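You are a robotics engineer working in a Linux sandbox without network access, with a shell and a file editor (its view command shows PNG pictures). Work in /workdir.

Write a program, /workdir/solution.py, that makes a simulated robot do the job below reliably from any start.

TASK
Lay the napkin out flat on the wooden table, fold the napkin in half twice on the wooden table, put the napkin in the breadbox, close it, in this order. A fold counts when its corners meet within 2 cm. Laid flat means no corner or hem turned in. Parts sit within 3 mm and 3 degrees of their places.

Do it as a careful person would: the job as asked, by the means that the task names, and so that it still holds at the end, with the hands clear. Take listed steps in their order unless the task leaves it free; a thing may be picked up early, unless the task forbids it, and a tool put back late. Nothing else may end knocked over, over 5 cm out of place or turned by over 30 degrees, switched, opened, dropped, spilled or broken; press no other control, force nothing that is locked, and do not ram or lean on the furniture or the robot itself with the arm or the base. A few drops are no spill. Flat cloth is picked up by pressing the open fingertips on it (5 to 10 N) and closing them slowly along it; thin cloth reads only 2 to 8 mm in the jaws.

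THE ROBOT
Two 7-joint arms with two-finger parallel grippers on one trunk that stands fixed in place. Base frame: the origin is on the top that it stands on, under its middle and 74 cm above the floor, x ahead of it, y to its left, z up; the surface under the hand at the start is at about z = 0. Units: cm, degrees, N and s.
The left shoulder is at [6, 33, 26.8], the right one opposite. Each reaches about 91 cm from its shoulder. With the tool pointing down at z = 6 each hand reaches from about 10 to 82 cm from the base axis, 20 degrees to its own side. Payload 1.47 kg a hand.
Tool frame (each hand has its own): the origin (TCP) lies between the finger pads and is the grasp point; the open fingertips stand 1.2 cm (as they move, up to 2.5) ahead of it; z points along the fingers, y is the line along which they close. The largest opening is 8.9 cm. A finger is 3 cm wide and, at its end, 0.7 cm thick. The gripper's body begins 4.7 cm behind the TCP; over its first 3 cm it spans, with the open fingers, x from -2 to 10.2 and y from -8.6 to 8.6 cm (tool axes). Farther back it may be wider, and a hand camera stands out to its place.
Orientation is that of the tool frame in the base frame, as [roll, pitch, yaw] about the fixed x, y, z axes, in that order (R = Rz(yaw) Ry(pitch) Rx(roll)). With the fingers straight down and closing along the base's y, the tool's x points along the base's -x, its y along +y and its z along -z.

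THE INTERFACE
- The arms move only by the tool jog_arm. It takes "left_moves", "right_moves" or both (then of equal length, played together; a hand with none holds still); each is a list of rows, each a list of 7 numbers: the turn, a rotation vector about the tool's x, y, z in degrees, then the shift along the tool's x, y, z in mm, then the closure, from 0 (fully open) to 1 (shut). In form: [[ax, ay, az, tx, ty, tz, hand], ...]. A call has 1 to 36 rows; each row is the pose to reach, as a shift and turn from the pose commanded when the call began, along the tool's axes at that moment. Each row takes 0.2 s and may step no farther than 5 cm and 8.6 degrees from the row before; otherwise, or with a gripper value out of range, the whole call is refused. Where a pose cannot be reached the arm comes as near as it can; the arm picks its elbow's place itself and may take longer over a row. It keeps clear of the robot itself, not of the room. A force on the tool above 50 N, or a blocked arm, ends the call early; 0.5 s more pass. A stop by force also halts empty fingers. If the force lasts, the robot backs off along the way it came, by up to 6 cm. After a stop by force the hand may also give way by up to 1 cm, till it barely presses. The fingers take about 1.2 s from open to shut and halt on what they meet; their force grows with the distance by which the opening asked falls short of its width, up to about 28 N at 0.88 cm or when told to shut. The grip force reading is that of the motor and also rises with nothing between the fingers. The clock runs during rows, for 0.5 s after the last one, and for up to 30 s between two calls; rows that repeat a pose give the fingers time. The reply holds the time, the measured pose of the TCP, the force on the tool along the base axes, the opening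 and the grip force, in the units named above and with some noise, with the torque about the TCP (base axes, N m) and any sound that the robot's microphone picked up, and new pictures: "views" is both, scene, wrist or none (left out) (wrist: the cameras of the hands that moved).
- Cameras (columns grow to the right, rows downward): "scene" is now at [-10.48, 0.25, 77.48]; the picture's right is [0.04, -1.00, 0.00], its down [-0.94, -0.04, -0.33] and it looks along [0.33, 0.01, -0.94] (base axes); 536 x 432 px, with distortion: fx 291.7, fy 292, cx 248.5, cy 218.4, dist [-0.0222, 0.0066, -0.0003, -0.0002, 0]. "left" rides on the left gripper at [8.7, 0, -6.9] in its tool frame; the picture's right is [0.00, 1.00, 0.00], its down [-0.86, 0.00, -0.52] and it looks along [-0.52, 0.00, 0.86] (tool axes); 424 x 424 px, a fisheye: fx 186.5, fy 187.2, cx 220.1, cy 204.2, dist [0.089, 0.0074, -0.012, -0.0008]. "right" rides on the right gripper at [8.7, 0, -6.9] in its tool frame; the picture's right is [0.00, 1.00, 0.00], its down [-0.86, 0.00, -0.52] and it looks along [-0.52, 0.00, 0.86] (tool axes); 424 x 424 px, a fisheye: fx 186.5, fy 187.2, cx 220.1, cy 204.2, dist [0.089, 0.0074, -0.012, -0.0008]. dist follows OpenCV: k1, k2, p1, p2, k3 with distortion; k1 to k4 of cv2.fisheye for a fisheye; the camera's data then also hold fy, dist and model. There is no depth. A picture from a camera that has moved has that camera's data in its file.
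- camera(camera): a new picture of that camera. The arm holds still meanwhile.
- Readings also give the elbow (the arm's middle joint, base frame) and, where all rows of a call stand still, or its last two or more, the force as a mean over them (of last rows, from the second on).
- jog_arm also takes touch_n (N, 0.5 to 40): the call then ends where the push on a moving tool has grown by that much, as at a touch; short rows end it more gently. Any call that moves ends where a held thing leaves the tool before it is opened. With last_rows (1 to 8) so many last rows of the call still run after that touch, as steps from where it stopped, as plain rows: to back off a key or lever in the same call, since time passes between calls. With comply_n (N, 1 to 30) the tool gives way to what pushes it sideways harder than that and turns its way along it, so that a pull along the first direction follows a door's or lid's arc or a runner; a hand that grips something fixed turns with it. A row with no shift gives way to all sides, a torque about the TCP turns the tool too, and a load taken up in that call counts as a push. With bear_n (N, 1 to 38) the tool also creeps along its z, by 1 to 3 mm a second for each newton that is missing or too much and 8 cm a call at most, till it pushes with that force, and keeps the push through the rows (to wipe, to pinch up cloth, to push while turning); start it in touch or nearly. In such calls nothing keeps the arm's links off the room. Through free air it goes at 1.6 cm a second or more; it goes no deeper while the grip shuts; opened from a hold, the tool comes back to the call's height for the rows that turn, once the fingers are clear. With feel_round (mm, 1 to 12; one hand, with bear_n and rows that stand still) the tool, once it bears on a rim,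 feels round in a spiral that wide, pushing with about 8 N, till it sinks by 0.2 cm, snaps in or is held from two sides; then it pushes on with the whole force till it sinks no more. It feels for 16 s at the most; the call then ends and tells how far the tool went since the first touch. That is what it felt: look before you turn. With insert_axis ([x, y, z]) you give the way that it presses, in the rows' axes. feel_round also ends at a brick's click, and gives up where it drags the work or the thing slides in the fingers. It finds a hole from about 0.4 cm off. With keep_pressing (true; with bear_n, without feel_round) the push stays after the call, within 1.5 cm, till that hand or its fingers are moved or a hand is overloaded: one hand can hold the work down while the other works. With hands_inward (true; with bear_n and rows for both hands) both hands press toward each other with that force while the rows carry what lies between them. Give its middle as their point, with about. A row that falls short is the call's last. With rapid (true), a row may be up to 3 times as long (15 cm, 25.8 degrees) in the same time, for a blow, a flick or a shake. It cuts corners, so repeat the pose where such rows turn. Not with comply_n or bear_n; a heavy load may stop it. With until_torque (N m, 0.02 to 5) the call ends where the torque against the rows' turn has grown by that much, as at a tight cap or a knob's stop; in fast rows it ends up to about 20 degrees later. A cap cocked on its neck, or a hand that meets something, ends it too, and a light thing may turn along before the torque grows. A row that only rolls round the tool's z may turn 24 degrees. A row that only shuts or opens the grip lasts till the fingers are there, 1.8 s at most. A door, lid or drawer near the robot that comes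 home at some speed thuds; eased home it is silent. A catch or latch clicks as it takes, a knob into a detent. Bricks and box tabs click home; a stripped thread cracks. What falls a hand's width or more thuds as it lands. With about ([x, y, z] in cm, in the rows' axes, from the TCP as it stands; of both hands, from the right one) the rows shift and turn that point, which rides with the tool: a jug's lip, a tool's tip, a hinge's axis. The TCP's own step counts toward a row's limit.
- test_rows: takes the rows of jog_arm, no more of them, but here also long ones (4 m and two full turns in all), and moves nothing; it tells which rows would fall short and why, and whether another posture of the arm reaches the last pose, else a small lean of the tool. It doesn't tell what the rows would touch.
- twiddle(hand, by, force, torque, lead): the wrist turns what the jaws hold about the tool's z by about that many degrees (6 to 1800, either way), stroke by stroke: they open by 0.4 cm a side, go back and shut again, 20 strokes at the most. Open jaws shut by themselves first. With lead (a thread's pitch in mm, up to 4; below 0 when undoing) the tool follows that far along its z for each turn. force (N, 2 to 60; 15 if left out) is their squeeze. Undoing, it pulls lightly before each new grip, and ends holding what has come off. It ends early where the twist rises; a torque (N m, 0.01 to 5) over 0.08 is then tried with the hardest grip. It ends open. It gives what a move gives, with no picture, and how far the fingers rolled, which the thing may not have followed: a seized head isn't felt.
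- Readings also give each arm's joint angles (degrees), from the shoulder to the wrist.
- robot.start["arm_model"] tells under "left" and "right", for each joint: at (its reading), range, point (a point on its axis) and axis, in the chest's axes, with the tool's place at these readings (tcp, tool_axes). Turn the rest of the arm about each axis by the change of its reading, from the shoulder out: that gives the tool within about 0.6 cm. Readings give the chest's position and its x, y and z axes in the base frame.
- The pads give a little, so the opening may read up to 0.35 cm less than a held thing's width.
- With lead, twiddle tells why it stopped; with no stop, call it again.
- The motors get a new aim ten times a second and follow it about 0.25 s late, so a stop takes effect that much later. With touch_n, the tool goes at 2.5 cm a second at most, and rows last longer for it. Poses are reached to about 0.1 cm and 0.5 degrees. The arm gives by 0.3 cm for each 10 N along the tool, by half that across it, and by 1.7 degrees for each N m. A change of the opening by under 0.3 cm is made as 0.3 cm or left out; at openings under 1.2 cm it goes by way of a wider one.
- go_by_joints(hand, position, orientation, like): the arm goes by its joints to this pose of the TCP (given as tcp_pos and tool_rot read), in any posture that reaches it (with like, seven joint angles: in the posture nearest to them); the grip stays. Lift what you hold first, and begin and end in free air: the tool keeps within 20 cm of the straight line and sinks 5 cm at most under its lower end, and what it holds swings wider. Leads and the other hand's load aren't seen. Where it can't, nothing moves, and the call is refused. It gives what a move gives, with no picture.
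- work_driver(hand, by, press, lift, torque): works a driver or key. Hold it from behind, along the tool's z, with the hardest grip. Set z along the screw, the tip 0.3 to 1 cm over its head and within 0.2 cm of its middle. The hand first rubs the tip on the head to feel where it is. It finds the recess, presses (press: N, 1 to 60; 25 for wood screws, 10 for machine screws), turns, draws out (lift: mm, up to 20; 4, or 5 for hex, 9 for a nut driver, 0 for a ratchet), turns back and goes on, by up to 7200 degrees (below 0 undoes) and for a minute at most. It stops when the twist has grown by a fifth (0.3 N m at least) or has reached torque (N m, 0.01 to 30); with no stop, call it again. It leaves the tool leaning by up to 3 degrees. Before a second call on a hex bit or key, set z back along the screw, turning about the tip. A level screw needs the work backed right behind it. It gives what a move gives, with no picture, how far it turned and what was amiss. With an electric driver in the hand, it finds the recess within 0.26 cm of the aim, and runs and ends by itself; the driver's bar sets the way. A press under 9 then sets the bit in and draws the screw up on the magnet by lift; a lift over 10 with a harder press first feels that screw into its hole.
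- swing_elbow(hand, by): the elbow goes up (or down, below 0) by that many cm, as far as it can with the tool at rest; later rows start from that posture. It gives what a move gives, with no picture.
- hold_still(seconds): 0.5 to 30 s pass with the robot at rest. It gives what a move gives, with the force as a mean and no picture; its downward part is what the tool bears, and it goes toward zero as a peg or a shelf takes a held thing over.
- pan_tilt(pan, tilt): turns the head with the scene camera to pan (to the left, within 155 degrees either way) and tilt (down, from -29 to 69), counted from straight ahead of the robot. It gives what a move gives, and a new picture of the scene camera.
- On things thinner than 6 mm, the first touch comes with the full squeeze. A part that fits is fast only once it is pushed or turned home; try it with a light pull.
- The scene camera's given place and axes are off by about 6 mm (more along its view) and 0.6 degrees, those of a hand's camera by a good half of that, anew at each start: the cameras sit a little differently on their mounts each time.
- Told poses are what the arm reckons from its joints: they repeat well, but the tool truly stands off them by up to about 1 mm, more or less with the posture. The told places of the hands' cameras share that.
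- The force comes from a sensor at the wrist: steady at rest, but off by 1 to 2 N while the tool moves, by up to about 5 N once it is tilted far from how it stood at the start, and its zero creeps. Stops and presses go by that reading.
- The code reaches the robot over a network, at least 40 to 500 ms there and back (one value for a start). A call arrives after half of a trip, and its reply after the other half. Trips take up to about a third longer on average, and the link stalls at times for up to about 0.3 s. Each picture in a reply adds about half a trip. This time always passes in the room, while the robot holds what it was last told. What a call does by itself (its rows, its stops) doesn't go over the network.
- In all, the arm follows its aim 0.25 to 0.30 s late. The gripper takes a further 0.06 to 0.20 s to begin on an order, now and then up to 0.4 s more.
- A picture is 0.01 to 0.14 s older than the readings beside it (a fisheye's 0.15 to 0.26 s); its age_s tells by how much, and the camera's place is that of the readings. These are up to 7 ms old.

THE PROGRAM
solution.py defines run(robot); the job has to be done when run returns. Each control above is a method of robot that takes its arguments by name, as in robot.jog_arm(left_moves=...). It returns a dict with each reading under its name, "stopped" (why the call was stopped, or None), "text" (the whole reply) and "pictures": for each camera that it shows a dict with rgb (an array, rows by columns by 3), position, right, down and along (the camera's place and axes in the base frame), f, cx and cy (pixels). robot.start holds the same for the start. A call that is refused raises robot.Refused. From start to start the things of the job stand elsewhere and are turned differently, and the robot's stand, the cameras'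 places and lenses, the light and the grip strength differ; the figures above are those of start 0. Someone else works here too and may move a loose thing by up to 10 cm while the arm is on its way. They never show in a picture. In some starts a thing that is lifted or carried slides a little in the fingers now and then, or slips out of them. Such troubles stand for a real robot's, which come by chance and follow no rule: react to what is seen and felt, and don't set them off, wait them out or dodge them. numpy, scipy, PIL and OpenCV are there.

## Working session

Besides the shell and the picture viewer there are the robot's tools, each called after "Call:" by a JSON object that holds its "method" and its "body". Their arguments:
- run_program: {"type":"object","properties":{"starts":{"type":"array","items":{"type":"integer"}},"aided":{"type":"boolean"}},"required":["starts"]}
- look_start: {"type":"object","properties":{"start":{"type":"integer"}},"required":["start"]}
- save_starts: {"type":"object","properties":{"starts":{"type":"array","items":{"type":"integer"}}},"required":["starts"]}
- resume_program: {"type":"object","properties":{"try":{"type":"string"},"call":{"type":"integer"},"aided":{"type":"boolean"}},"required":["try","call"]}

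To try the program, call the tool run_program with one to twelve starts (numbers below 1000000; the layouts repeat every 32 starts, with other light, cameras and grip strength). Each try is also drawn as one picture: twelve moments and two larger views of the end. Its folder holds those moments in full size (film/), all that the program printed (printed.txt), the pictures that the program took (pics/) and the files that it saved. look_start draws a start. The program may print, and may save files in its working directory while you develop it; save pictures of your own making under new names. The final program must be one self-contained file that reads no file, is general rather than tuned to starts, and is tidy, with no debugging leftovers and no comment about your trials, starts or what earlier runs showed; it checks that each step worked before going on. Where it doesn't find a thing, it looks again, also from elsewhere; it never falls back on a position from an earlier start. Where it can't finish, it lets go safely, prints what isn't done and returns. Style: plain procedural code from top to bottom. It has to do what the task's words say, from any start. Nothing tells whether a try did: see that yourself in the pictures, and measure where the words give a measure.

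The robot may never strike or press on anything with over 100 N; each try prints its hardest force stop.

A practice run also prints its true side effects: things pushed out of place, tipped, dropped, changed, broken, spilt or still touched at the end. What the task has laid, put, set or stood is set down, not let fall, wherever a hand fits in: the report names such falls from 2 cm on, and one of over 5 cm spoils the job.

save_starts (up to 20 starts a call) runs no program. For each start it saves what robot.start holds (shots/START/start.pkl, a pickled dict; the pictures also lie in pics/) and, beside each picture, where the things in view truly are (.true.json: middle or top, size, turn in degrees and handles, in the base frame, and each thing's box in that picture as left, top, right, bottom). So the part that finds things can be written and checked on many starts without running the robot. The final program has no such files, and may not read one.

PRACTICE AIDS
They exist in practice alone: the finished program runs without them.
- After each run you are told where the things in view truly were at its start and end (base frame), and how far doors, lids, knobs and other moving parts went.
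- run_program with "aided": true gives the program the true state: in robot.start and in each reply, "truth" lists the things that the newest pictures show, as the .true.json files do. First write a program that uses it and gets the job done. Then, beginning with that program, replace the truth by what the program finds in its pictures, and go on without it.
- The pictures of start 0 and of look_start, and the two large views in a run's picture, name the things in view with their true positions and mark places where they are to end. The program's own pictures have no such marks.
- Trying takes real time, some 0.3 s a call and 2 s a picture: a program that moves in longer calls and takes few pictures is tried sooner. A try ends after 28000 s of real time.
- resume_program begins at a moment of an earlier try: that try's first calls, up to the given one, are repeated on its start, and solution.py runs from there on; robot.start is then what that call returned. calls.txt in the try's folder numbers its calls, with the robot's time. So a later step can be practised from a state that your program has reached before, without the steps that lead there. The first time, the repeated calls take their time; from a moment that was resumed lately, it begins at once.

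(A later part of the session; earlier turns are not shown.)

```bash
cd /workdir/dev; cat vis.py vbox.py
```

```text
RES = 0.2
X0, X1, Y0, Y1 = -24.0, 72.0, -50.0, 100.0
GX, GY = np.meshgrid(np.arange(X1, X0, -RES), np.arange(Y1, Y0, -RES), indexing="ij")


def project(pic, pts):
    d = np.asarray(pts, float) - pic["position"]
    x, y, z = d @ pic["right"], d @ pic["down"], d @ pic["along"]
    k = pic["dist"]
    if pic["model"] == "fisheye":
        r = np.hypot(x, y) + 1e-9
        th = np.arctan2(r, z)
        s = th * (1 + k[0] * th**2 + k[1] * th**4 + k[2] * th**6 + k[3] * th**8) / r
        a, b, ok = x * s, y * s, th < 1.06
    else:
        zz = np.maximum(z, 1e-3)
        x, y = x / zz, y / zz
        r2 = np.minimum(x * x + y * y, 4.0)
        s = 1 + k[0] * r2 + k[1] * r2**2 + k[4] * r2**3
        a = x * s + 2 * k[2] * x * y + k[3] * (r2 + 2 * x * x)
        b = y * s + k[2] * (r2 + 2 * y * y) + 2 * k[3] * x * y
        ok = z > 1
    u, v = pic["f"] * a + pic["cx"], pic["fy"] * b + pic["cy"]
    h, w = pic["rgb"].shape[:2]
    return u, v, ok & (u > 1) & (u < w - 2) & (v > 1) & (v < h - 2)


def to_xy(cols_rows):
    p = np.asarray(cols_rows, float)
    return np.stack([X1 - p[..., 1] * RES, Y1 - p[..., 0] * RES], -1)


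def to_px(xy):
    p = np.asarray(xy, float)
    return np.stack([(Y1 - p[..., 1]) / RES, (X1 - p[..., 0]) / RES], -1)


def sample(img, xy):
    p = to_px(xy).astype(np.float32)
    q = p.reshape(-1, 1, 2) if p.ndim != 3 else p
    return cv2.remap(img.astype(np.float32), q[..., 0], q[..., 1], cv2.INTER_LINEAR).reshape(p.shape[:-1])


def disc(cm):
    n = 2 * int(round(cm / RES)) + 1
    return cv2.getStructuringElement(cv2.MORPH_ELLIPSE, (n, n))


def own_hand(pic):
    """Pixels of a hand camera that show its own fingers or housing."""
    g = cv2.GaussianBlur(pic["rgb"].max(2).astype(np.float32), (0, 0), 0.8)
    hide = np.zeros(g.shape, np.uint8)
    if pic["model"] == "fisheye":
        hide[215:] = g[215:] < 0.36 * np.percentile(g[40:300, 100:330], 70)
        hide = cv2.dilate(cv2.morphologyEx(hide, cv2.MORPH_OPEN, np.ones((5, 5), np.uint8)), np.ones((5, 5), np.uint8))
        hide[322:] = 1
    return hide


def top_view(pic, z=0.15):
    u, v, ok = project(pic, np.stack([GX, GY, np.full_like(GX, z)], -1))
    u, v = u.astype(np.float32), v.astype(np.float32)
    ok &= cv2.remap(own_hand(pic), u, v, cv2.INTER_NEAREST) == 0
    src = pic["rgb"].astype(np.float32)
    rgb = cv2.GaussianBlur(cv2.remap(cv2.GaussianBlur(src, (0, 0), 0.5), u, v, cv2.INTER_LINEAR), (0, 0), 0.7)
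    log = np.log(rgb + 2)
    red, yellow = log[..., 0] - log[..., 1], log[..., 1] - log[..., 2]
    on = ok & (GX > -10) & (GX < 52) & (GY > -45) & (GY < 80)
    bright = on & (log[..., 1] > np.percentile(log[..., 1][on], 30))
    wood = bright & (yellow > np.percentile(yellow[bright], 80) - 0.1)
    wood &= red < np.percentile(red[wood], 30) + 0.06
    return {"rgb": rgb, "ok": ok, "red": red - np.median(red[wood]), "yellow": yellow - np.median(yellow[wood]), "light": log[..., 1] - np.median(log[..., 1][wood]), "eye": np.array(pic["position"])}


def cloth_mask(view):
    checks = (view["ok"] & (view["red"] > 0.36) & (view["yellow"] < -0.1 + 0.15 * view["red"])).astype(np.uint8)
    checks = cv2.morphologyEx(checks, cv2.MORPH_OPEN, np.ones((2, 2), np.uint8))
    if checks.sum() < 30:
        return np.zeros_like(checks)
    near = cv2.dilate(checks, disc(3.0)) > 0
    inner = (cv2.dilate(checks, disc(1.0)) > 0) & (cv2.erode(near.astype(np.uint8), disc(3.0)) > 0) | (checks > 0)
    cloth = np.median(view["yellow"][inner])
    wood = (view["ok"] & ~near & (view["yellow"] > cloth + 0.06) & (view["red"] < 0.09)).astype(np.float32)
    level = (cloth + (cv2.GaussianBlur(view["yellow"] * wood, (0, 0), 12)) / (cv2.GaussianBlur(wood, (0, 0), 12) + 1e-3)) / 2
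    mask = (view["ok"] & near & ((view["yellow"] < level) & (GX < S.get("edge", X1) - 0.4) | (checks > 0))).astype(np.uint8)
    mask = cv2.morphologyEx(cv2.morphologyEx(mask, cv2.MORPH_CLOSE, disc(0.4)), cv2.MORPH_OPEN, np.ones((3, 3), np.uint8))
    n, labels = cv2.connectedComponents(mask)
    best = np.argmax(np.bincount(labels[checks > 0], minlength=n)[1:]) + 1
    rim = max(cv2.findContours((labels == best).astype(np.uint8), cv2.RETR_EXTERNAL, cv2.CHAIN_APPROX_NONE)[0], key=len)
    return cv2.drawContours(np.zeros_like(mask), [rim], 0, 1, -1)


def outline(mask):
    """The mask's rim as points 0.2 cm apart, counterclockwise seen from above."""
    rims = cv2.findContours(mask, cv2.RETR_EXTERNAL, cv2.CHAIN_APPROX_NONE)[0]
    if not rims:
        return np.zeros((0, 2))
    p = to_xy(max(rims, key=len)[:, 0])
    if np.sum(p[:, 0] * np.roll(p[:, 1], -1) - p[:, 1] * np.roll(p[:, 0], -1)) < 0:
        p = p[::-1]
    p = (p + np.roll(p, 1, 0) + np.roll(p, -1, 0)) / 3
    p = np.vstack([p, p[:1]])
    s = np.r_[0, np.cumsum(np.linalg.norm(np.diff(p, axis=0), axis=1))]
    t = np.arange(0, s[-1], 0.2)
    return np.stack([np.interp(t, s, p[:, 0]), np.interp(t, s, p[:, 1])], -1)


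CHECK = 2.8


def weave(view, mask, centres, spread=1.5):
    """Direction (modulo 90 degrees) and strength of the check pattern round each centre."""
    off = np.stack(np.meshgrid(*[np.arange(-3.2, 3.3, 0.4)] * 2), -1).reshape(-1, 2)
    pts = centres[:, None] + off
    w = sample(cv2.erode(mask, disc(0.2)), pts) * np.exp(-(off**2).sum(1) / (2 * spread**2))
    val = np.minimum(sample(view["red"], pts), 0.7)
    total = w.sum(1, keepdims=True) + 1e-6
    val = (val - (val * w).sum(1, keepdims=True) / total) * w / total
    turns = np.arange(0, 180, 3.0)
    amp = np.abs(val @ np.exp(2j * np.pi / CHECK * off @ unit(turns)))
    both = np.sqrt(amp[:, :30] * amp[:, 30:]) + (amp[:, :30] + amp[:, 30:]) / 2
    return turns[both.argmax(1)], both.max(1)


def survey(view, mask):
    """The rim with, for each point, its heading, its bend, and whether it runs along the weave as a hem does."""
    o = outline(mask)
    ahead, behind = np.roll(o, -6, 0) - o, o - np.roll(o, 6, 0)
    heading = np.degrees(np.arctan2(*(ahead + behind).T[::-1]))
    ahead, behind = np.roll(o, -12, 0) - np.roll(o, -2, 0), np.roll(o, 2, 0) - np.roll(o, 12, 0)
    bend = wrap(np.degrees(np.arctan2(*ahead.T[::-1]) - np.arctan2(*behind.T[::-1])))
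    grain, strength = weave(view, mask, o + 1.3 * unit(heading + 90).T)
    seen = sample(cv2.erode(view["ok"].astype(np.uint8), disc(0.6)), o) > 0.5
    skew = wrap(heading - grain, 90)
    return {"rim": o, "heading": heading, "bend": bend, "skew": skew, "strength": strength, "seen": seen, "hem": seen & (np.abs(skew) < 17) & (strength > 0.06)}


def hem_from(sv, i, way):
    """Index of the farthest rim point up to which a hem runs from the corner i."""
    n = len(sv["rim"])
    end, misses = i, 0
    for k in range(6, min(190, n // 2)):
        j = (i + way * k) % n
        if sv["hem"][j]:
            end, misses = j, max(0, misses - 1)
        else:
            misses += 1
        if misses > 11 or (k > 12 and abs(sv["bend"][j]) > 50):
            break
    return end


def tips(sv, least=50):
    """Convex points of the rim, each with the two hems that leave it."""
    b, o = sv["bend"], sv["rim"]
    found = []
    for i in np.flatnonzero((b > least) & sv["seen"]):
        if b[i] < np.roll(b, 10 - i)[:21].max():
            continue
        ends = [hem_from(sv, i, way) for way in (1, -1)]
        found.append({"i": i, "at": o[i], "bend": b[i], "ends": ends, "runs": [float(np.linalg.norm(o[j] - o[i])) for j in ends],
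                      "out": angle(o[i] - (o[(i + 12) % len(o)] + o[i - 12]) / 2)})
    return found


SIDE, RIM, PLATE, KNOB = 24.0, 5.0, 1.2, 3.0


def brown_mask(view):
    cloth = cv2.dilate(cloth_mask(view), disc(0.4)) > 0
    brown = view["ok"] & ~cloth & (view["red"] > 0.035) & (view["red"] - 0.2 * view["light"] > 0.13) & (view["light"] < -0.1)
    return brown.astype(np.float32), view["ok"] & ~cloth


def find_square(view, top, near, within=12):
    """Best place of a brown square block of this height, as (score, [x, y, yaw]); the view is one of the table's plane."""
    tone = 4 * np.clip(view["red"], 0, 0.3) - 0.5 * np.clip(view["light"], -1.6, 0.3)
    tone[view["yellow"] + view["red"] < -0.2] = 0
    tone[~brown_mask(view)[1]] = np.nan
    eye = view["eye"]
    along = np.linspace(-11, 11, 12)

    def score(centres, yaw):
        total = 0
        for k in range(4):
            n, t = unit(yaw + 90 * k), unit(yaw + 90 * k + 90)
            p = centres[:, None] + n * SIDE / 2 + along[:, None] * t
            z = np.where((eye[:2] - centres) @ n > SIDE / 2, 0, top)[:, None, None]
            p = eye[:2] + (p - eye[:2]) * eye[2] / (eye[2] - z)
            total = total + np.nan_to_num(np.clip(sample(tone, p - 0.7 * n) - sample(tone, p + 0.7 * n), -0.3, 0.6), nan=0.1).mean(1) / 4
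        return total

    best = (0.0, np.r_[near[:2], 0.0])
    for reach, step, turns in ((within, 1.0, np.arange(-45, 45, 5.0)), (1, 0.2, np.arange(-4, 4.1, 1))):
        grid = best[1][:2] + np.stack(np.meshgrid(*[np.arange(-reach, reach + 0.01, step)] * 2), -1).reshape(-1, 2)
        for yaw in best[1][2] + turns:
            s = score(grid, yaw)
            if s.max() > best[0]:
                best = (float(s.max()), np.r_[grid[s.argmax()], wrap(yaw, 90)])
    return best


def find_knob(view, near=None, reach=14):
    """The grey spot with brown wood all round it, as (score, place)."""
    def ring(img, inner, outer):
        kernel = disc(outer).astype(np.float32)
        if inner:
            m = int(round((outer - inner) / RES))
            kernel[m:-m, m:-m] -= disc(inner)
        return cv2.filter2D(img.astype(np.float32), -1, kernel / kernel.sum())
    brown, seen = brown_mask(view)
    grey = np.where(view["ok"], np.clip(-(view["red"] + 0.5 * view["yellow"]) * 5 + 0.2, 0, 1), 0)
    around = ring(brown, 2.6, 6.0) / (ring(view["ok"], 2.6, 6.0) + 0.05)
    score = ring(grey, 0, 1.6) * np.clip((around - 0.45) / 0.3, 0, 1)
    if near is not None:
        score = score * (np.hypot(GX - near[0], GY - near[1]) < reach)
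    i = np.unravel_index(score.argmax(), score.shape)
    w = grey * (np.hypot(GX - GX[i], GY - GY[i]) < 2.4) + 1e-12
    return float(score[i]), np.array([(GX * w).sum(), (GY * w).sum()]) / w.sum()


def far_edge(view, y0, y1):
    """Where the table ends between these two y, or None."""
    cols = (GY[0] > y0) & (GY[0] < y1)
    bare = view["ok"] & (cloth_mask(view) == 0)
    step = 0
    for level in (view["light"], 2 * view["yellow"]):
        level = np.where(bare, level, np.nan)[:, cols]
        step = step + np.nan_to_num(np.minimum(np.abs(np.roll(level, -4, 0) - np.roll(level, 4, 0)), 0.6)).mean(1) * (GX[:, 0] > 40)
    w = np.maximum(step - 0.6 * step.max(), 0) * (np.abs(GX[:, 0] - GX[step.argmax(), 0]) < 2)
    return float(w @ GX[:, 0] / w.sum()) if step.max() > 0.15 else None


def fit_square(pic, centre, yaw, z):
    """Fits a square's top to its edges in the picture: x, y, yaw, height and the slopes along x and y, or None."""
    logs = np.log(cv2.GaussianBlur(pic["rgb"].astype(np.float32), (0, 0), 0.7) + 2)
    tone = 3 * (logs[..., 0] - logs[..., 1]) - logs[..., 1]
    tone[cv2.dilate(own_hand(pic), np.ones((3, 3), np.uint8)) > 0] = np.nan
    eye = np.array(pic["position"])
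    fit = np.array([*centre, yaw, z, 0.0, 0.0])
    for reach in (2.4, 1.2, 0.8, 0.8):
        d = np.linspace(-reach, reach, 49)
        rows, gaps, sides = [], [], []
        for k in range(4):
            n, t = unit(fit[2] + 90 * k), unit(fit[2] + 90 * k + 90)
            for s in np.linspace(-10.5, 10.5, 22):
                p = n * (SIDE / 2 + d[:, None, None]) + t * (s + np.linspace(-0.4, 0.4, 5)[:, None])
                u, v, ok = project(pic, np.dstack([p + fit[:2], fit[3] + p @ np.radians(fit[4:])]))
                line = np.where(ok, cv2.remap(tone, u.astype(np.float32), v.astype(np.float32), cv2.INTER_LINEAR), np.nan).mean(1)
                lo, hi = np.flatnonzero(np.r_[True, np.isnan(line[:24])])[-1], 24 + np.flatnonzero(np.r_[np.isnan(line[24:]), True])[0]
                if lo > 19 or hi < 30:
                    continue
                rise = line[lo:hi] - line[hi - 3:hi].mean()
                inside = np.flatnonzero(rise > 0.45)
                if len(inside) < 3 or inside[-1] > len(rise) - 5:
                    continue
                j = inside[-1] + np.argmax(rise[inside[-1]:] < 0.3)
                edge = np.interp(0.3, rise[[j, j - 1]], d[lo:hi][[j, j - 1]])
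                p = n * SIDE / 2 + t * s
                lever = n @ (p + fit[:2] - eye[:2]) / (eye[2] - fit[3])
                weight = 1 / (1 + max(lever, 0.5) ** 2)
                rows.append(weight * np.array([*n, -np.radians(s), lever, *(lever * np.radians(p))]))
                gaps.append(weight * edge)
                sides.append(k)
        if np.sum(np.bincount(sides, minlength=4) >= 5) < 3:
            return None
        rows, gaps, w = np.array(rows), np.array(gaps), np.ones(len(gaps))
        prior = np.diag([0, 0, 0, 0.05, 0.015, 0.015]) * (reach / 0.8) ** 2
        for _ in range(6):
            step = np.linalg.lstsq(np.vstack([rows * w[:, None], prior]), np.r_[gaps * w, prior @ (np.r_[fit[:3], z, 0, 0] - fit)], rcond=None)[0]
            miss = np.abs(gaps - rows @ step)
            w = 1 / np.sqrt(1 + (miss / (2 * np.median(miss) + 0.005)) ** 2)
        fit = fit + step
    return fit if np.median(miss) < 0.05 else None


def mount_error(pic):
    """How far a hand camera truly sits from its told place (right, down, along), from the outlines of its own open fingertips."""
    edges = [((x, 4.44, 1.2), (0, -0.7, 0.7)) for x in np.linspace(-1.1, 1.0, 8)]
    edges += [((1.5, y, 1.2), (0.7, 0, 0.7)) for y in np.linspace(4.65, 4.95, 8)]
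    edges += [((1.5, 5.14, z), (0.4, 0.9, 0)) for z in np.linspace(0.2, 0.9, 8)]
    at, out = (np.vstack([a, a * [1, -1, 1]]) for a in np.array(edges).transpose(1, 0, 2))
    tool = np.array([[0, 1, 0], [-0.856, 0, -0.517], [-0.517, 0, 0.856]])
    lens = {**pic, "position": np.zeros(3), "right": np.eye(3)[0], "down": np.eye(3)[1], "along": np.eye(3)[2]}
    grey = np.minimum(pic["rgb"].max(2), np.percentile(pic["rgb"].max(2)[230:270, 180:260], 30)).astype(np.float32)
    best = np.zeros(3)
    for reach, gap, blur in ((1.4, 0.2, 1.5), (0.3, 0.1, 1.0), (0.08, 0.1, 1.0)):
        img = cv2.GaussianBlur(grey, (0, 0), blur)
        grid = best + np.stack(np.meshgrid(*[np.linspace(-reach, reach, 15)] * 3), -1).reshape(-1, 3)
        score = 0
        for side in (1, -1):
            u, v, _ = project(lens, (at + side * gap * out - [8.7, 0, -6.9]) @ tool.T - grid[:, None])
            score = score + side * cv2.remap(img, u.astype(np.float32), v.astype(np.float32), cv2.INTER_LINEAR).mean(1)
        best = grid[score.argmax()]
    return best - MOUNT_BIAS, score.max() / grey.max()


MOUNT_BIAS = np.array([0.02, -0.19, 0.42])


def corrected(pic, error):
    return {**pic, "position": np.array(pic["position"]) + error @ np.array([pic["right"], pic["down"], pic["along"]])}
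```

Call:
{"method": "run_program", "body": {"starts": [1,3,5,10,17,28], "aided": true}}

```text
start 1: the program ran to its end; ended at 510 s after 239 calls; force stops 0; side effects: none; picture: runs/048_start1/film.png
truly, at the start (base frame, cm): napkin middle [13.9, 54.2, 1.9], its own corners [[11.4, 57.4, 0.1], [19.8, 62.3, 1.0], [26.4, 51.9, 0.1], [7.9, 45.8, 0.1]], 25% lying open; wooden table top [20.3, 16.0, 0.0], turned -90.0 degrees; breadbox inside top [43.3, -14.0, 0.6], turned 90.0 degrees; breadbox lid middle [46.6, 62.4, 2.1], turned 98.0 degrees; breadbox middle [43.3, -14.0, 2.5], turned 90.0 degrees
truly, at the end (base frame, cm): napkin middle [35.5, 9.2, 0.6], its own corners [[20.0, 14.3, 0.9], [52.0, 9.4, 1.1], [53.0, 15.7, 0.1], [26.5, 15.1, 1.5]], 32% lying open; wooden table top [20.3, 16.0, 0.0], turned -90.0 degrees; breadbox inside top [43.3, -14.0, 0.6], turned 90.0 degrees; breadbox lid middle [46.6, 62.4, 2.1], turned 98.0 degrees; breadbox middle [43.3, -14.0, 2.5], turned 90.0 degrees

start 3: the program ran to its end; ended at 433 s after 187 calls; force stops 0; side effects: none; picture: runs/048_start3/film.png
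truly, at the start (base frame, cm): napkin middle [9.7, 67.7, 1.9], its own corners [[7.1, 70.8, 0.1], [20.3, 73.8, 0.7], [14.6, 58.2, 0.1], [3.7, 59.4, 0.1]], 24% lying open; wooden table top [15.3, 21.0, 0.0], turned -90.0 degrees; breadbox inside top [38.3, -9.0, 0.6], turned 90.0 degrees; breadbox lid middle [39.3, 63.0, 2.1], turned 90.0 degrees; breadbox middle [38.3, -9.0, 2.5], turned 90.0 degrees
truly, at the end (base frame, cm): napkin middle [36.1, 33.2, 0.1], its own corners [[54.1, 17.1, 0.3], [19.6, 15.6, 0.1], [20.1, 49.5, 0.2], [49.3, 48.3, 0.6]], 90% lying open; wooden table top [15.3, 21.0, 0.0], turned -90.0 degrees; breadbox inside top [38.3, -9.0, 0.6], turned 90.0 degrees; breadbox lid middle [39.3, 66.6, 2.1], turned 90.0 degrees; breadbox middle [38.3, -9.0, 2.5], turned 90.0 degrees

start 5: the program ran to its end; ended at 453 s after 214 calls; force stops 0; side effects: none; picture: runs/048_start5/film.png
truly, at the start (base frame, cm): napkin middle [9.7, 52.8, 1.9], its own corners [[7.3, 55.7, 0.1], [13.7, 60.5, 0.5], [23.7, 47.2, 0.1], [2.5, 43.6, 0.1]], 29% lying open; wooden table top [15.3, 11.0, 0.0], turned -90.0 degrees; breadbox inside top [38.3, -19.0, 0.6], turned 90.0 degrees; breadbox lid middle [41.5, 59.4, 2.1], turned 0.0 degrees; breadbox middle [38.3, -19.0, 2.5], turned 90.0 degrees
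truly, at the end (base frame, cm): napkin middle [35.9, 5.8, 0.6], its own corners [[17.7, 1.7, 0.2], [42.9, 11.6, 0.2], [55.4, 15.7, 0.2], [34.2, 7.2, 0.1]], 32% lying open; wooden table top [15.3, 11.0, 0.0], turned -90.0 degrees; breadbox inside top [38.3, -19.0, 0.6], turned 90.0 degrees; breadbox lid middle [41.5, 66.4, 2.1], turned 0.0 degrees; breadbox middle [38.3, -19.0, 2.5], turned 90.0 degrees

start 10: the program ran to its end; ended at 412 s after 174 calls; force stops 0; side effects: none; picture: runs/048_start10/film.png
truly, at the start (base frame, cm): napkin middle [12.0, 54.1, 2.2], its own corners [[9.4, 57.6, 0.1], [17.7, 61.2, 1.2], [20.1, 49.3, 0.1], [3.1, 47.3, 0.1]], 23% lying open; wooden table top [20.3, 16.0, 0.0], turned -90.0 degrees; breadbox inside top [43.3, -14.0, 0.6], turned 90.0 degrees; breadbox lid middle [44.3, 58.0, 2.1], turned 90.0 degrees; breadbox middle [43.3, -14.0, 2.5], turned 90.0 degrees
truly, at the end (base frame, cm): napkin middle [42.5, 24.5, 0.2], its own corners [[25.4, 8.3, 0.2], [59.0, 7.4, 0.3], [58.8, 41.1, 0.1], [27.7, 41.1, 1.5]], 92% lying open; wooden table top [20.3, 16.0, 0.0], turned -90.0 degrees; breadbox inside top [43.3, -14.0, 0.6], turned 90.0 degrees; breadbox lid middle [44.3, 58.0, 2.1], turned 90.0 degrees; breadbox middle [43.3, -14.0, 2.5], turned 90.0 degrees

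start 17: the program ran to its end; ended at 442 s after 179 calls; force stops 0; side effects: none; picture: runs/048_start17/film.png
truly, at the start (base frame, cm): napkin middle [15.2, 62.5, 1.7], its own corners [[12.2, 64.9, 0.6], [14.7, 71.1, 1.9], [27.1, 61.2, 0.1], [9.8, 50.0, 0.1]], 33% lying open; wooden table top [20.3, 21.0, 0.0], turned -90.0 degrees; breadbox inside top [43.3, -9.0, 0.6], turned 90.0 degrees; breadbox lid middle [44.3, 63.0, 2.1], turned 90.0 degrees; breadbox middle [43.3, -9.0, 2.5], turned 90.0 degrees
truly, at the end (base frame, cm): napkin middle [43.3, 24.2, 0.2], its own corners [[58.5, 7.8, 0.1], [59.6, 41.5, 0.1], [26.5, 37.6, 0.1], [27.2, 6.3, 0.1]], 92% lying open; wooden table top [20.3, 21.0, 0.0], turned -90.0 degrees; breadbox inside top [43.3, -9.0, 0.6], turned 90.0 degrees; breadbox lid middle [44.3, 63.0, 2.1], turned 90.0 degrees; breadbox middle [43.3, -9.0, 2.5], turned 90.0 degrees

start 28: the program ran to its end; ended at 641 s after 297 calls; force stops 0; side effects: none; picture: runs/048_start28/film.png
truly, at the start (base frame, cm): napkin middle [18.7, 58.4, 1.8], its own corners [[16.2, 61.3, 0.1], [23.4, 66.9, 0.6], [27.0, 55.1, 0.1], [12.8, 48.8, 0.1]], 20% lying open; wooden table top [20.3, 16.0, 0.0], turned -90.0 degrees; breadbox inside top [43.3, -14.0, 0.6], turned 90.0 degrees; breadbox lid middle [46.2, 50.1, 2.1], turned 178.0 degrees; breadbox middle [43.3, -14.0, 2.5], turned 90.0 degrees
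truly, at the end (base frame, cm): napkin middle [41.2, 15.3, 0.7], its own corners [[46.9, 25.0, 0.2], [48.4, 23.0, 0.1], [47.3, 21.9, 0.2], [48.0, 23.2, 0.8]], 23% lying open; wooden table top [20.3, 16.0, 0.0], turned -90.0 degrees; breadbox inside top [43.3, -14.3, 0.6], turned 90.0 degrees; breadbox lid middle [46.2, 59.4, 2.1], turned 178.0 degrees; breadbox middle [43.3, -14.3, 2.5], turned 90.0 degrees
```

```bash
cd /workdir/runs; for s in 1 3 5; do echo "=== $s"; grep -E "^->|TROUBLE|close|curled|DONE|==|^\[u|napkin|STOP|stroked|pulled" 048_start$s/log.txt | awk '/^\[u/{u=$0; getline n; print u, n; next} /napkin \[/{next} {print}' | cut -c1-230; done
```

```text
=== 1
[u01] call=12 t=22.2 real=47      napkin [[11.4, 57.4, 0.1], [19.8, 62.3, 1.0], [26.4, 51.9, 0.1], [7.9, 45.8, 0.1]] 0.25 6.7 apart [ 9.8 12.1 12.4 16.  19.5 20.4]
-> drape [27.5 52. ] 12
[u02] call=25 t=54.2 real=264      napkin [[59.8, 20.8, 1.2], [47.5, 14.9, 0.2], [23.0, 4.3, 0.2], [43.9, 15.8, 1.9]] 0.38 2.4 apart [ 4.1 13.7 16.7 23.9 26.7 40.3]
-> spread 0.7 -1 {'right': (array([19.36750766,  6.19025759]), 163.67966763355122), 'left': (array([47.02918972, 21.52149013]), 70.13477958726907)}
[unpinched] call=41 t=94.0 real=539 [u03] call=45 t=104.2 real=559
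-> spread 1.18 1 {'right': (array([53.67492831,  7.65074354]), 312.84738522518757), 'left': (array([52.10723752, 41.50595308]), 52.754679907711136)}
[unpinched] call=58 t=135.3 real=683 [u04] call=62 t=142.2 real=696
   close {135: [25.6, 40.2], 45: [58.3, 41.4], -45: [58.8, 7.2], -135: [25.6, 6.8]} short [ 0.72 -0.    0.19  0.12] diag [47.51 45.9 ]
[pulled] call=76 t=173.6 real=751
[u05] call=81 t=182.8 real=770      napkin [[59.1, 41.1, 0.1], [26.5, 39.4, 0.1], [25.2, 7.1, 0.9], [59.5, 7.0, 0.1]] 0.98 1.0 apart [32.3 32.6 34.1 34.3 46.2 48. ]
   curled 135 0.92
[stroked] call=88 t=197.0 real=796
   close {135: [25.2, 40.4], 45: [58.6, 41.3], -45: [59.0, 7.0], -135: [25.7, 6.6]} short [0.88 0.09 0.27 0.11] diag [47.66 46.35]
[pulled] call=104 t=227.6 real=854
[u06] call=109 t=235.0 real=866      napkin [[59.2, 41.0, 0.1], [26.4, 39.6, 0.1], [25.4, 7.0, 1.1], [59.7, 6.9, 0.1]] 0.98 1.1 apart [32.6 32.8 34.1 34.3 46.7 48. ]
   curled 135 1.0
[stroked] call=115 t=249.0 real=892
   close {135: [25.2, 40.6], 45: [58.9, 41.2], -45: [59.0, 6.8], -135: [25.8, 6.5]} short [1.   0.13 0.27 0.17] diag [47.66 46.53]
-> open [135] {'left': (array([25.8       ,  6.50513167]), -140.0), 'right': (array([59. ,  6.8]), -40.0)}
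[unpinched] call=136 t=296.2 real=1040 [u07] call=141 t=305.4 real=1058
   curled 135 1.11
[stroked] call=147 t=319.6 real=1087
   close {135: [23.5, 41.3], 45: [57.5, 42.0], -45: [58.3, 8.3], -135: [24.9, 7.4]} short [0.45 0.33 0.49 0.19] diag [47.02 47.02]
DONE 1
  == Ap call 164 w 0.2 0.24 k0 [56.   7.9  0.1] rel0 [[-0.3, 34.2, 0.0], [-29.5, 33.8, 0.5], [-28.6, -0.6, 0.0]] top 1.8 max 44.9
  == Ah call 166 w 0.2 0.24 k0 [61.8 -0.3  2.7] rel0 [[-1.2, 33.2, -1.1], [-2.5, 33.8, -0.9], [-0.4, 0.2, 0.0]] top 18.4 max 33.9
  == Ad call 168 w 0.2 0.24 k0 [56.7 -0.2  0.1] rel0 [[1.4, 34.0, 0.0], [0.1, 34.8, 0.0], [-0.4, 0.2, 0.0]] top 2.4 max 34.8
DONE 2
  == Bg call 186 w 8.93 8.72 k0 [56.3  1.1  0.1] rel0 [[1.5, 31.6, 0.0], [0.5, 32.2, 0.0], [-0.5, 0.3, 0.0]] top 2.8 max 32.2
  == Bp call 188 w 1.24 0.77 k0 [56.7  4.7  0.1] rel0 [[1.5, 24.3, 0.0], [0.6, 25.0, 0.0], [-0.6, 0.3, 0.0]] top 4.3 max 25.0
  == Bh call 190 w 1.24 0.27 k0 [50.1 22.4  0.4] rel0 [[0.9, 0.8, 1.3], [-0.3, 0.6, 0.0], [-1.0, 0.1, -0.1]] top 17.5 max 2.5
  == Bd call 192 w 1.24 0.27 k0 [50.  19.3  0.3] rel0 [[0.3, 0.3, -0.2], [-0.4, 1.0, -0.2], [-1.3, 0.5, -0.1]] top 5.1 max 1.6
DONE 3
   TROUBLE: a hand could not get down to the napkin
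DONE 0
[u09] call=216 t=453.7 real=1523      napkin [[47.2, 18.2, 0.3], [47.3, 18.6, 0.1], [46.1, 18.9, 0.1], [45.6, 18.4, 0.1]] 0.26 3.0 apart [0.5 0.7 1.2 1.3 1.6 1.7]
-> drape [51.7  2.5] -32
[u10] call=227 t=481.7 real=1659      napkin [[29.5, 19.9, 0.1], [28.4, 8.6, 0.1], [23.6, 12.2, 0.1], [29.8, 17.4, 0.1]] 0.27 3.0 apart [ 2.5  6.   8.1  8.9  9.7 11.4]
-> drape [42.  15.4] 24
   TROUBLE: the napkin would not lie flat
DONE 0
=== 3
[u01] call=12 t=22.3 real=46      napkin [[7.1, 70.8, 0.1], [20.3, 73.8, 0.7], [14.6, 58.2, 0.1], [3.7, 59.4, 0.1]] 0.24 6.9 apart [11.  11.9 13.5 14.7 16.6 22. ]
-> drape [19.8 73.6] 21
[u02] call=34 t=69.8 real=285      napkin [[35.4, 26.4, 0.7], [19.2, 9.6, 0.8], [40.0, 21.9, 1.8], [52.1, 28.9, 0.1]] 0.51 3.7 apart [ 6.5 14.1 16.9 23.3 24.2 38.1]
-> long way {'right': (array([13.94383456,  9.10194648]), 196.8712528850234), 'left': (array([50.50029334, 20.29277339]), np.float64(-2.5339640946702104))}
[unpinched] call=46 t=105.8 real=504 [u03] call=51 t=115.1 real=524
-> spread 0.69 1 {'right': (array([23.4329356 , 13.91785722]), -85.53188117719725), 'left': (array([42.22768553, 35.84597996]), 10.804220894309793)}
[unpinched] call=64 t=148.2 real=686 [u04] call=68 t=155.5 real=701
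-> spread 0.79 -1 {'right': (array([26.40542081, 19.82145853]), -134.60682067477867), 'left': (array([21.91405877, 44.74556999]), 131.83815302428718)}
[unpinched] call=81 t=190.5 real=849 [u05] call=85 t=197.8 real=864
-> spread 0.9 1 {'right': (array([48.60207778, 15.90162485]), 291.2631701076791), 'left': (array([53.87314641, 42.82074335]), 42.52533008268924)}
   TROUBLE: a pinch came up empty
[unpinched] call=94 t=218.4 real=944 [u06] call=100 t=228.9 real=977
-> spread 0.86 1 {'right': (array([49.28013592, 16.93859539]), 298.45934332814466), 'left': (array([54.45773763, 43.10675018]), 42.42004963528832)}
[unpinched] call=113 t=261.5 real=1147 [u07] call=117 t=268.8 real=1163
-> spread 0.91 -1 {'right': (array([22.86665854, 22.31109506]), 232.09319927694128), 'left': (array([25.93782925, 52.54535979]), 120.23067615401474)}
[unpinched] call=130 t=302.4 real=1304 [u08] call=134 t=309.4 real=1317
-> open [135] {'left': (array([20.08729073, 17.23492469]), -144.26648478939953), 'right': (array([51.92712516, 14.38075625]), -44.26648478939953)}
[unpinched] call=146 t=342.3 real=1451 [u09] call=151 t=351.8 real=1467
-> spread 1.14 1 {'right': (array([52.49587849, 17.87943068]), 311.2335715854938), 'left': (array([50.30821076, 52.78948263]), 57.29252865360303)}
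[unpinched] call=165 t=385.1 real=1584 [u10] call=169 t=392.2 real=1596
-> open [45] {'left': (array([20.55365751, 49.91150789]), 128.47300057428566), 'right': (array([18.89953229, 17.12753754]), 228.47300057428566)}
[unpinched] call=182 t=424.4 real=1736    TROUBLE: the napkin would not lie flat
DONE 0
=== 5
[u01] call=12 t=21.1 real=44      napkin [[7.3, 55.7, 0.1], [13.7, 60.5, 0.5], [23.7, 47.2, 0.1], [2.5, 43.6, 0.1]] 0.29 6.3 apart [ 8.  13.  16.6 18.5 20.3 21.5]
-> drape [23.3 49.4] 8
[u02] call=34 t=66.1 real=294      napkin [[53.9, 10.4, 0.2], [32.2, 8.2, 0.1], [19.4, 2.7, 1.5], [43.2, 4.1, 0.1]] 0.36 3.0 apart [11.7 12.4 14.  21.8 23.9 35.4]
-> long way {'right': (array([14.07351082, -0.38612765]), 204.2582720271985), 'left': (array([45.98388305, 13.84068928]), np.float64(52.025443601062975))}
[unpinched] call=48 t=101.5 real=555 [u03] call=52 t=108.7 real=575
-> spread 0.88 1 {'right': (array([37.56742253, 23.83148933]), 330.9732666676483), 'left': (array([26.05658896, 53.53469031]), 62.17355723063961)}
[unpinched] call=63 t=138.5 real=701 [u04] call=67 t=145.8 real=715
-> spread 1.05 -1 {'right': (array([22.9070194 , 18.04230317]), 226.69325628327482), 'left': (array([28.84241485, 50.26970068]), 136.24468848209239)}
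   TROUBLE: a pinch came up empty
[unpinched] call=75 t=163.8 real=775 [u05] call=81 t=174.0 real=802
-> spread 0.96 -1 {'right': (array([53.72696844, 17.73811452]), -50.853946728523866), 'left': (array([23.17890913, 18.56413561]), 212.60966040222044)}
   TROUBLE: a pinch came up empty
[unpinched] call=89 t=192.7 real=852 [u06] call=95 t=202.1 real=875
-> spread 0.98 -1 {'right': (array([54.79612953, 17.90711452]), -34.72459034601485), 'left': (array([24.4256677 , 20.09971615]), -151.94651839346162)}
   TROUBLE: a pinch came up empty
[unpinched] call=103 t=221.3 real=935 [u07] call=109 t=231.4 real=964
-> spread 0.89 -1 {'right': (array([54.25505232, 17.04887631]), -46.78657762492882), 'left': (array([25.00100142, 19.43266023]), 218.01502423934323)}
[unpinched] call=123 t=265.4 real=1136 [u08] call=128 t=274.8 real=1153
   curled 135 1.05
[stroked] call=134 t=288.3 real=1181
   close {135: [18.3, 47.9], 45: [52.2, 48.7], -45: [53.5, 14.9], -135: [19.4, 13.8]} short [0.49 0.37 0.24 0.17] diag [47.34 47.55]
DONE 1
  == Ap call 152 w 0.64 0.2 k0 [50.9 14.5  0.1] rel0 [[-29.5, -0.4, 0.1], [-30.2, 33.8, 0.2], [-0.9, 34.2, 0.0]] top 2.1 max 45.3
  == Ah call 154 w 0.2 0.2 k0 [56.5 -4.3  2.7] rel0 [[-0.5, 1.2, -1.4], [0.7, 35.0, -0.2], [1.0, 33.9, 0.0]] top 18.4 max 35.0
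  == Ad call 156 w 0.24 0.2 k0 [51.8 -4.4  0.1] rel0 [[1.2, 0.9, 0.0], [-0.1, 35.2, 0.0], [-0.3, 34.2, 0.2]] top 2.6 max 35.2
DONE 2
  == Bg call 174 w 8.72 8.64 k0 [51.7 -3.2  0.1] rel0 [[1.3, 0.9, 0.0], [0.2, 32.6, 0.0], [-0.1, 31.6, 0.2]] top 2.3 max 32.6
   STOPPED: stopped in row 2 (left hand): the held thing left the tool; the commanded pose is now the measured one ('left', array([51., 13.,  2.,  1.,  7.,  0.]), [23.59, 28.31, 50.31], [11.8, 27.8, 11.6, 116.8, -3.4, 42.9, 25.6])
  == Bp call 176 w 8.36 7.48 k0 [51.4 -2.9  0.1] rel0 [[1.3, 0.8, 0.0], [0.8, 31.9, 0.0], [0.5, 31.0, 0.2]] top 2.6 max 31.9
   TROUBLE: the napkin was lost or a hand was stopped
DONE 0
[u10] call=184 t=383.6 real=1457      napkin [[51.8, -2.4, 0.1], [53.0, -1.6, 0.1], [52.6, 28.5, 0.1], [52.2, 27.6, 0.3]] 0.45 2.8 apart [ 1.   1.4 29.2 30.  30.1 30.9]
-> spread 1.09 -1 {'right': (array([36.02766221, -2.02386631]), 227.5671685862372), 'left': (array([37.33988972, 29.25474315]), 120.9510852814753)}
[unpinched] call=197 t=414.2 real=1627 [u11] call=201 t=421.5 real=1640
-> drape [33.2 14.4] -55
   TROUBLE: the napkin would not lie flat
DONE 0
```

```bash
cd /workdir/runs; for s in 10 17 28; do echo "=== $s"; grep -E "^->|TROUBLE|close|curled|DONE|==|^\[u|napkin|STOP|stroked|pulled" 048_start$s/log.txt | awk '/^\[u/{u=$0; getline n; print u, n; next} /napkin \[/{next} {print}' | cut -c1-230; done
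```

```text
=== 10
[u01] call=12 t=22.9 real=45      napkin [[9.4, 57.6, 0.1], [17.7, 61.2, 1.2], [20.1, 49.3, 0.1], [3.1, 47.3, 0.1]] 0.23 7.0 apart [ 9.1 12.1 12.2 13.5 17.1 20.2]
-> drape [23.2 49. ] -3
[u02] call=25 t=58.2 real=284      napkin [[58.4, 15.6, 0.1], [37.8, 25.4, 0.1], [24.2, 9.6, 0.1], [41.2, 16.2, 0.1]] 0.44 3.2 apart [ 9.8 17.2 18.2 20.8 22.8 34.7]
-> spread 0.77 -1 {'right': (array([16.56574852,  7.97689805]), 178.82680537955588), 'left': (array([38.29374353, 25.49782321]), 79.30805661119248)}
[unpinched] call=41 t=96.7 real=543 [u03] call=45 t=105.8 real=562
-> spread 1.16 -1 {'right': (array([58.45002185,  9.07094481]), 318.20097215299097), 'left': (array([24.99630067, 12.78089822]), 207.10793206632653)}
[unpinched] call=56 t=137.9 real=706 [u04] call=61 t=147.1 real=724
-> drape [57.4 15.6] -32
[u05] call=72 t=176.6 real=840      napkin [[20.1, 4.7, 0.1], [49.5, 21.0, 0.8], [58.7, 11.5, 1.3], [46.1, 19.9, 0.4]] 0.35 2.3 apart [ 3.6 13.2 15.2 30.1 33.6 39.2]
-> spread 0.91 -1 {'right': (array([20.7464485 ,  5.11590551]), 174.81206379236187), 'left': (array([49.46122333, 20.51699864]), 70.61988280108918)}
[unpinched] call=86 t=212.1 real=1011 [u06] call=90 t=221.3 real=1029
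-> spread 0.91 1 {'right': (array([27.75462989,  8.7021477 ]), -133.25227296364443), 'left': (array([56.63888296, 25.64683558]), 2.8314322071200877)}
[unpinched] call=102 t=252.7 real=1200 [u07] call=106 t=259.7 real=1213
-> spread 1.17 -1 {'right': (array([31.8775876 ,  8.12752348]), 240.2999799385875), 'left': (array([26.947717  , 37.18839523]), 138.83243652616375)}
   TROUBLE: a pinch came up empty
[unpinched] call=116 t=279.4 real=1286 [u08] call=122 t=289.5 real=1316
-> spread 0.99 -1 {'right': (array([32.39209606,  7.77723435]), 244.74345885878523), 'left': (array([28.65885415, 36.30170401]), 137.63111232453622)}
[unpinched] call=138 t=325.6 real=1463 [u09] call=142 t=332.4 real=1474
-> open [-135] {'left': (array([28.95531714, 12.1305845 ]), -136.93614964492917), 'right': (array([58.9829995 ,  9.90464197]), -36.93614964492916)}
[unpinched] call=153 t=362.6 real=1615 [u10] call=158 t=371.8 real=1633
-> spread 1.19 1 {'right': (array([55.27046507, 10.53211603]), 309.18389491055893), 'left': (array([54.18653926, 44.44922479]), 50.823225057758805)}
[unpinched] call=169 t=403.8 real=1755    TROUBLE: the napkin would not lie flat
DONE 0
=== 17
[u01] call=12 t=24.0 real=49      napkin [[12.2, 64.9, 0.6], [14.7, 71.1, 1.9], [27.1, 61.2, 0.1], [9.8, 50.0, 0.1]] 0.33 5.5 apart [ 6.8 15.1 15.4 16.  20.6 21.7]
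-> drape [30.4 62.6] 13
[u02] call=25 t=57.7 real=260      napkin [[61.4, 17.7, 0.0], [35.2, 29.6, 0.1], [22.8, 8.2, 0.1], [44.2, 14.8, 0.1]] 0.56 2.6 apart [17.3 17.4 22.4 24.7 28.8 39.8]
-> spread 0.69 -1 {'right': (array([18.28649848,  8.58352389]), -164.6802296243438), 'left': (array([37.40258857, 31.01710613]), 67.33010731743833)}
[unpinched] call=38 t=94.1 real=521 [u03] call=43 t=101.6 real=540
-> open [135] {'left': (array([23.74133479,  8.93363037]), -136.96027984841803), 'right': (array([56.22947625, 10.49062032]), -36.960279848418025)}
[unpinched] call=56 t=137.7 real=684 [u04] call=61 t=148.0 real=704
-> open [] {'left': (array([25.5804495 , 41.44798346]), 130.99842409894796), 'right': (array([24.4984613 ,  8.26935573]), 230.99842409894796)}
[unpinched] call=76 t=186.7 real=847 [u05] call=80 t=193.6 real=859
-> open [] {'left': (array([25.84368402, 40.52461498]), 133.74241618620306), 'right': (array([25.46310817,  8.10603499]), 233.74241618620306)}
[unpinched] call=92 t=227.0 real=1001 [u06] call=96 t=234.0 real=1015
-> open [] {'left': (array([23.7331002 , 40.91370597]), 133.85560643293678), 'right': (array([23.653522  ,  8.33351966]), 233.85560643293678)}
[unpinched] call=111 t=271.4 real=1195 [u07] call=115 t=278.4 real=1209
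-> open [] {'left': (array([24.24911997, 41.13257521]), 134.65115877940747), 'right': (array([24.41681307,  7.92147061]), 234.65115877940747)}
[unpinched] call=128 t=312.9 real=1338 [u08] call=132 t=319.8 real=1350
-> spread 1.19 1 {'right': (array([58.28530663,  9.34716004]), 312.62155747125166), 'left': (array([55.73901891, 43.70886034]), 54.54842300563969)}
[unpinched] call=143 t=353.0 real=1464 [u09] call=147 t=360.4 real=1476
-> spread 1.29 -1 {'right': (array([24.78693709,  9.9792458 ]), 227.81899254288294), 'left': (array([27.93087065, 43.22459285]), 124.45345114078589)}
[unpinched] call=159 t=394.0 real=1613 [u10] call=163 t=401.0 real=1627
-> spread 1.18 1 {'right': (array([58.32012379, 11.16650597]), 316.3143909869916), 'left': (array([54.49536753, 45.0844544 ]), 56.09402429850819)}
[unpinched] call=174 t=432.5 real=1748    TROUBLE: the napkin would not lie flat
DONE 0
=== 28
[u01] call=22 t=37.7 real=77      napkin [[16.2, 61.3, 0.1], [23.4, 66.9, 0.6], [27.0, 55.1, 0.1], [12.8, 48.8, 0.1]] 0.2 6.6 apart [ 9.1 12.3 12.5 13.  15.5 21. ]
-> drape [25.7 50.6] -56
[u02] call=36 t=69.3 real=365      napkin [[49.5, 19.8, 0.2], [41.8, 12.7, 0.1], [26.4, 0.6, 0.7], [34.7, 10.3, 0.1]] 0.27 3.9 apart [ 7.5 10.5 12.8 17.6 19.6 30. ]
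-> drape [49.2 20.1] 28
   TROUBLE: a pinch came up empty
[u03] call=48 t=92.1 real=478      napkin [[48.7, 19.2, 0.1], [41.9, 12.6, 0.1], [26.5, 0.7, 0.3], [34.8, 10.3, 0.1]] 0.27 3.7 apart [ 7.5  9.5 12.7 16.5 19.5 28.9]
-> drape [48.1 19.4] 30
[u04] call=61 t=121.3 real=614      napkin [[24.0, 6.7, 1.5], [44.5, 4.9, 0.1], [60.2, 17.2, 0.1], [49.6, 16.2, 0.6]] 0.35 2.7 apart [10.7 12.4 19.9 20.6 27.3 37.7]
-> spread 1.04 -1 {'right': (array([18.5584952 ,  4.67335864]), -166.1622183462509), 'left': (array([45.75365684, 25.48456036]), 79.15189045406933)}
   TROUBLE: a pinch came up empty
[unpinched] call=71 t=141.9 real=705 [u05] call=78 t=153.3 real=739
-> spread 1.03 -1 {'right': (array([19.30772665,  4.94786513]), -163.2457514145591), 'left': (array([45.29793128, 23.90536374]), 79.14924567690181)}
[unpinched] call=92 t=188.8 real=933 [u06] call=96 t=195.6 real=947
-> spread 1.18 1 {'right': (array([47.55270823,  9.76363615]), 297.8409463332855), 'left': (array([50.34306015, 43.5782039 ]), 53.7106033567226)}
[unpinched] call=108 t=227.6 real=1086 [u07] call=112 t=235.1 real=1101
-> open [-135] {'left': (array([26.00976374,  9.16113256]), -139.41200732716314), 'right': (array([58.69368027,  7.88657657]), -39.41200732716314)}
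[unpinched] call=124 t=268.4 real=1246 [u08] call=129 t=278.0 real=1264
   curled 135 1.01
[stroked] call=135 t=293.2 real=1291
   close {135: [22.4, 42.1], 45: [55.4, 44.3], -45: [57.8, 10.6], -135: [24.2, 8.4]} short [ 0.5   0.27  0.04 -0.08] diag [47.31 46.87]
DONE 1
  == Ap call 153 w 0.78 0.78 k0 [25.  42.7  0.7] rel0 [[0.3, -33.8, -0.6], [30.5, -33.0, -0.5], [28.9, 1.0, -0.4]] top 1.4 max 45.0
  == Ah call 155 w 0.22 0.18 k0 [60.3 36.   1.9] rel0 [[1.5, -33.2, -1.1], [2.0, -34.8, 0.4], [1.7, -0.9, 0.3]] top 17.9 max 34.9
  == Ad call 157 w 0.22 0.18 k0 [56.6 36.6  0.1] rel0 [[1.1, -34.1, 0.0], [-0.4, -35.4, 0.4], [-0.1, -1.3, 0.4]] top 2.1 max 35.4
DONE 2
  == Bg call 175 w 8.77 8.7 k0 [56.8 35.1  0.1] rel0 [[0.8, -31.5, 0.0], [-0.7, -32.8, 0.3], [-0.6, -1.2, 0.4]] top 2.6 max 32.8
  == Bp call 177 w 0.3 0.67 k0 [57.  31.4  0.1] rel0 [[1.0, -24.3, 0.0], [-0.3, -24.9, 0.2], [-0.5, -1.1, 0.4]] top 4.8 max 24.9
  == Bh call 179 w 0.3 0.22 k0 [51.2 25.6  0.9] rel0 [[1.3, -2.0, -0.2], [-0.2, -2.9, -0.2], [-0.1, 0.3, 1.9]] top 18.0 max 3.8
  == Bd call 181 w 0.3 0.22 k0 [50.4 20.2  0.1] rel0 [[1.3, -2.2, 0.0], [0.0, -3.3, 0.0], [0.1, -1.3, 0.8]] top 5.3 max 3.3
DONE 3
  == Cp call 200 w 0.41 0.0 k0 [48.1 20.1  0.1] rel0 [[1.6, -2.0, 0.0], [0.5, -3.2, 0.0], [0.2, -1.3, 0.8]] top 2.9 max 3.2
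   TROUBLE: the folded napkin's edge was missed
DONE 3
  == Cp call 215 w 0.44 0.0 k0 [48.7 20.3  0.1] rel0 [[1.4, -2.1, 0.0], [0.3, -3.1, 0.1], [0.3, -1.4, 0.8]] top 2.9 max 3.1
   TROUBLE: the folded napkin's edge was missed
DONE 3
  == Cp call 230 w 0.41 0.0 k0 [48.2 21.2  0.1] rel0 [[1.5, -2.0, 0.0], [0.3, -3.1, 0.1], [0.5, -1.4, 0.8]] top 2.9 max 3.1
   TROUBLE: the folded napkin's edge was missed
DONE 3
  == Cp call 245 w 0.44 0.0 k0 [47.9 22.   0.1] rel0 [[1.5, -2.0, 0.0], [0.4, -3.1, 0.1], [0.7, -1.6, 0.8]] top 2.9 max 3.1
   TROUBLE: the folded napkin's edge was missed
DONE 3
  == Cp call 260 w 0.18 0.0 k0 [47.6 22.7  0.1] rel0 [[1.5, -1.9, 0.0], [0.4, -3.0, 0.1], [1.0, -1.7, 0.8]] top 2.9 max 3.0
   TROUBLE: the folded napkin's edge was missed
DONE 3
  == Cp call 275 w 0.22 0.0 k0 [47.4 23.6  0.1] rel0 [[1.4, -1.9, 0.0], [0.3, -3.0, 0.1], [0.9, -1.7, 0.8]] top 2.9 max 3.0
   TROUBLE: the folded napkin's edge was missed
DONE 3
  == Cp call 290 w 0.33 0.0 k0 [47.2 24.4  0.1] rel0 [[1.4, -1.9, 0.0], [0.3, -3.1, 0.1], [0.9, -1.7, 0.7]] top 2.9 max 3.1
   TROUBLE: the folded napkin's edge was missed
DONE 0
```

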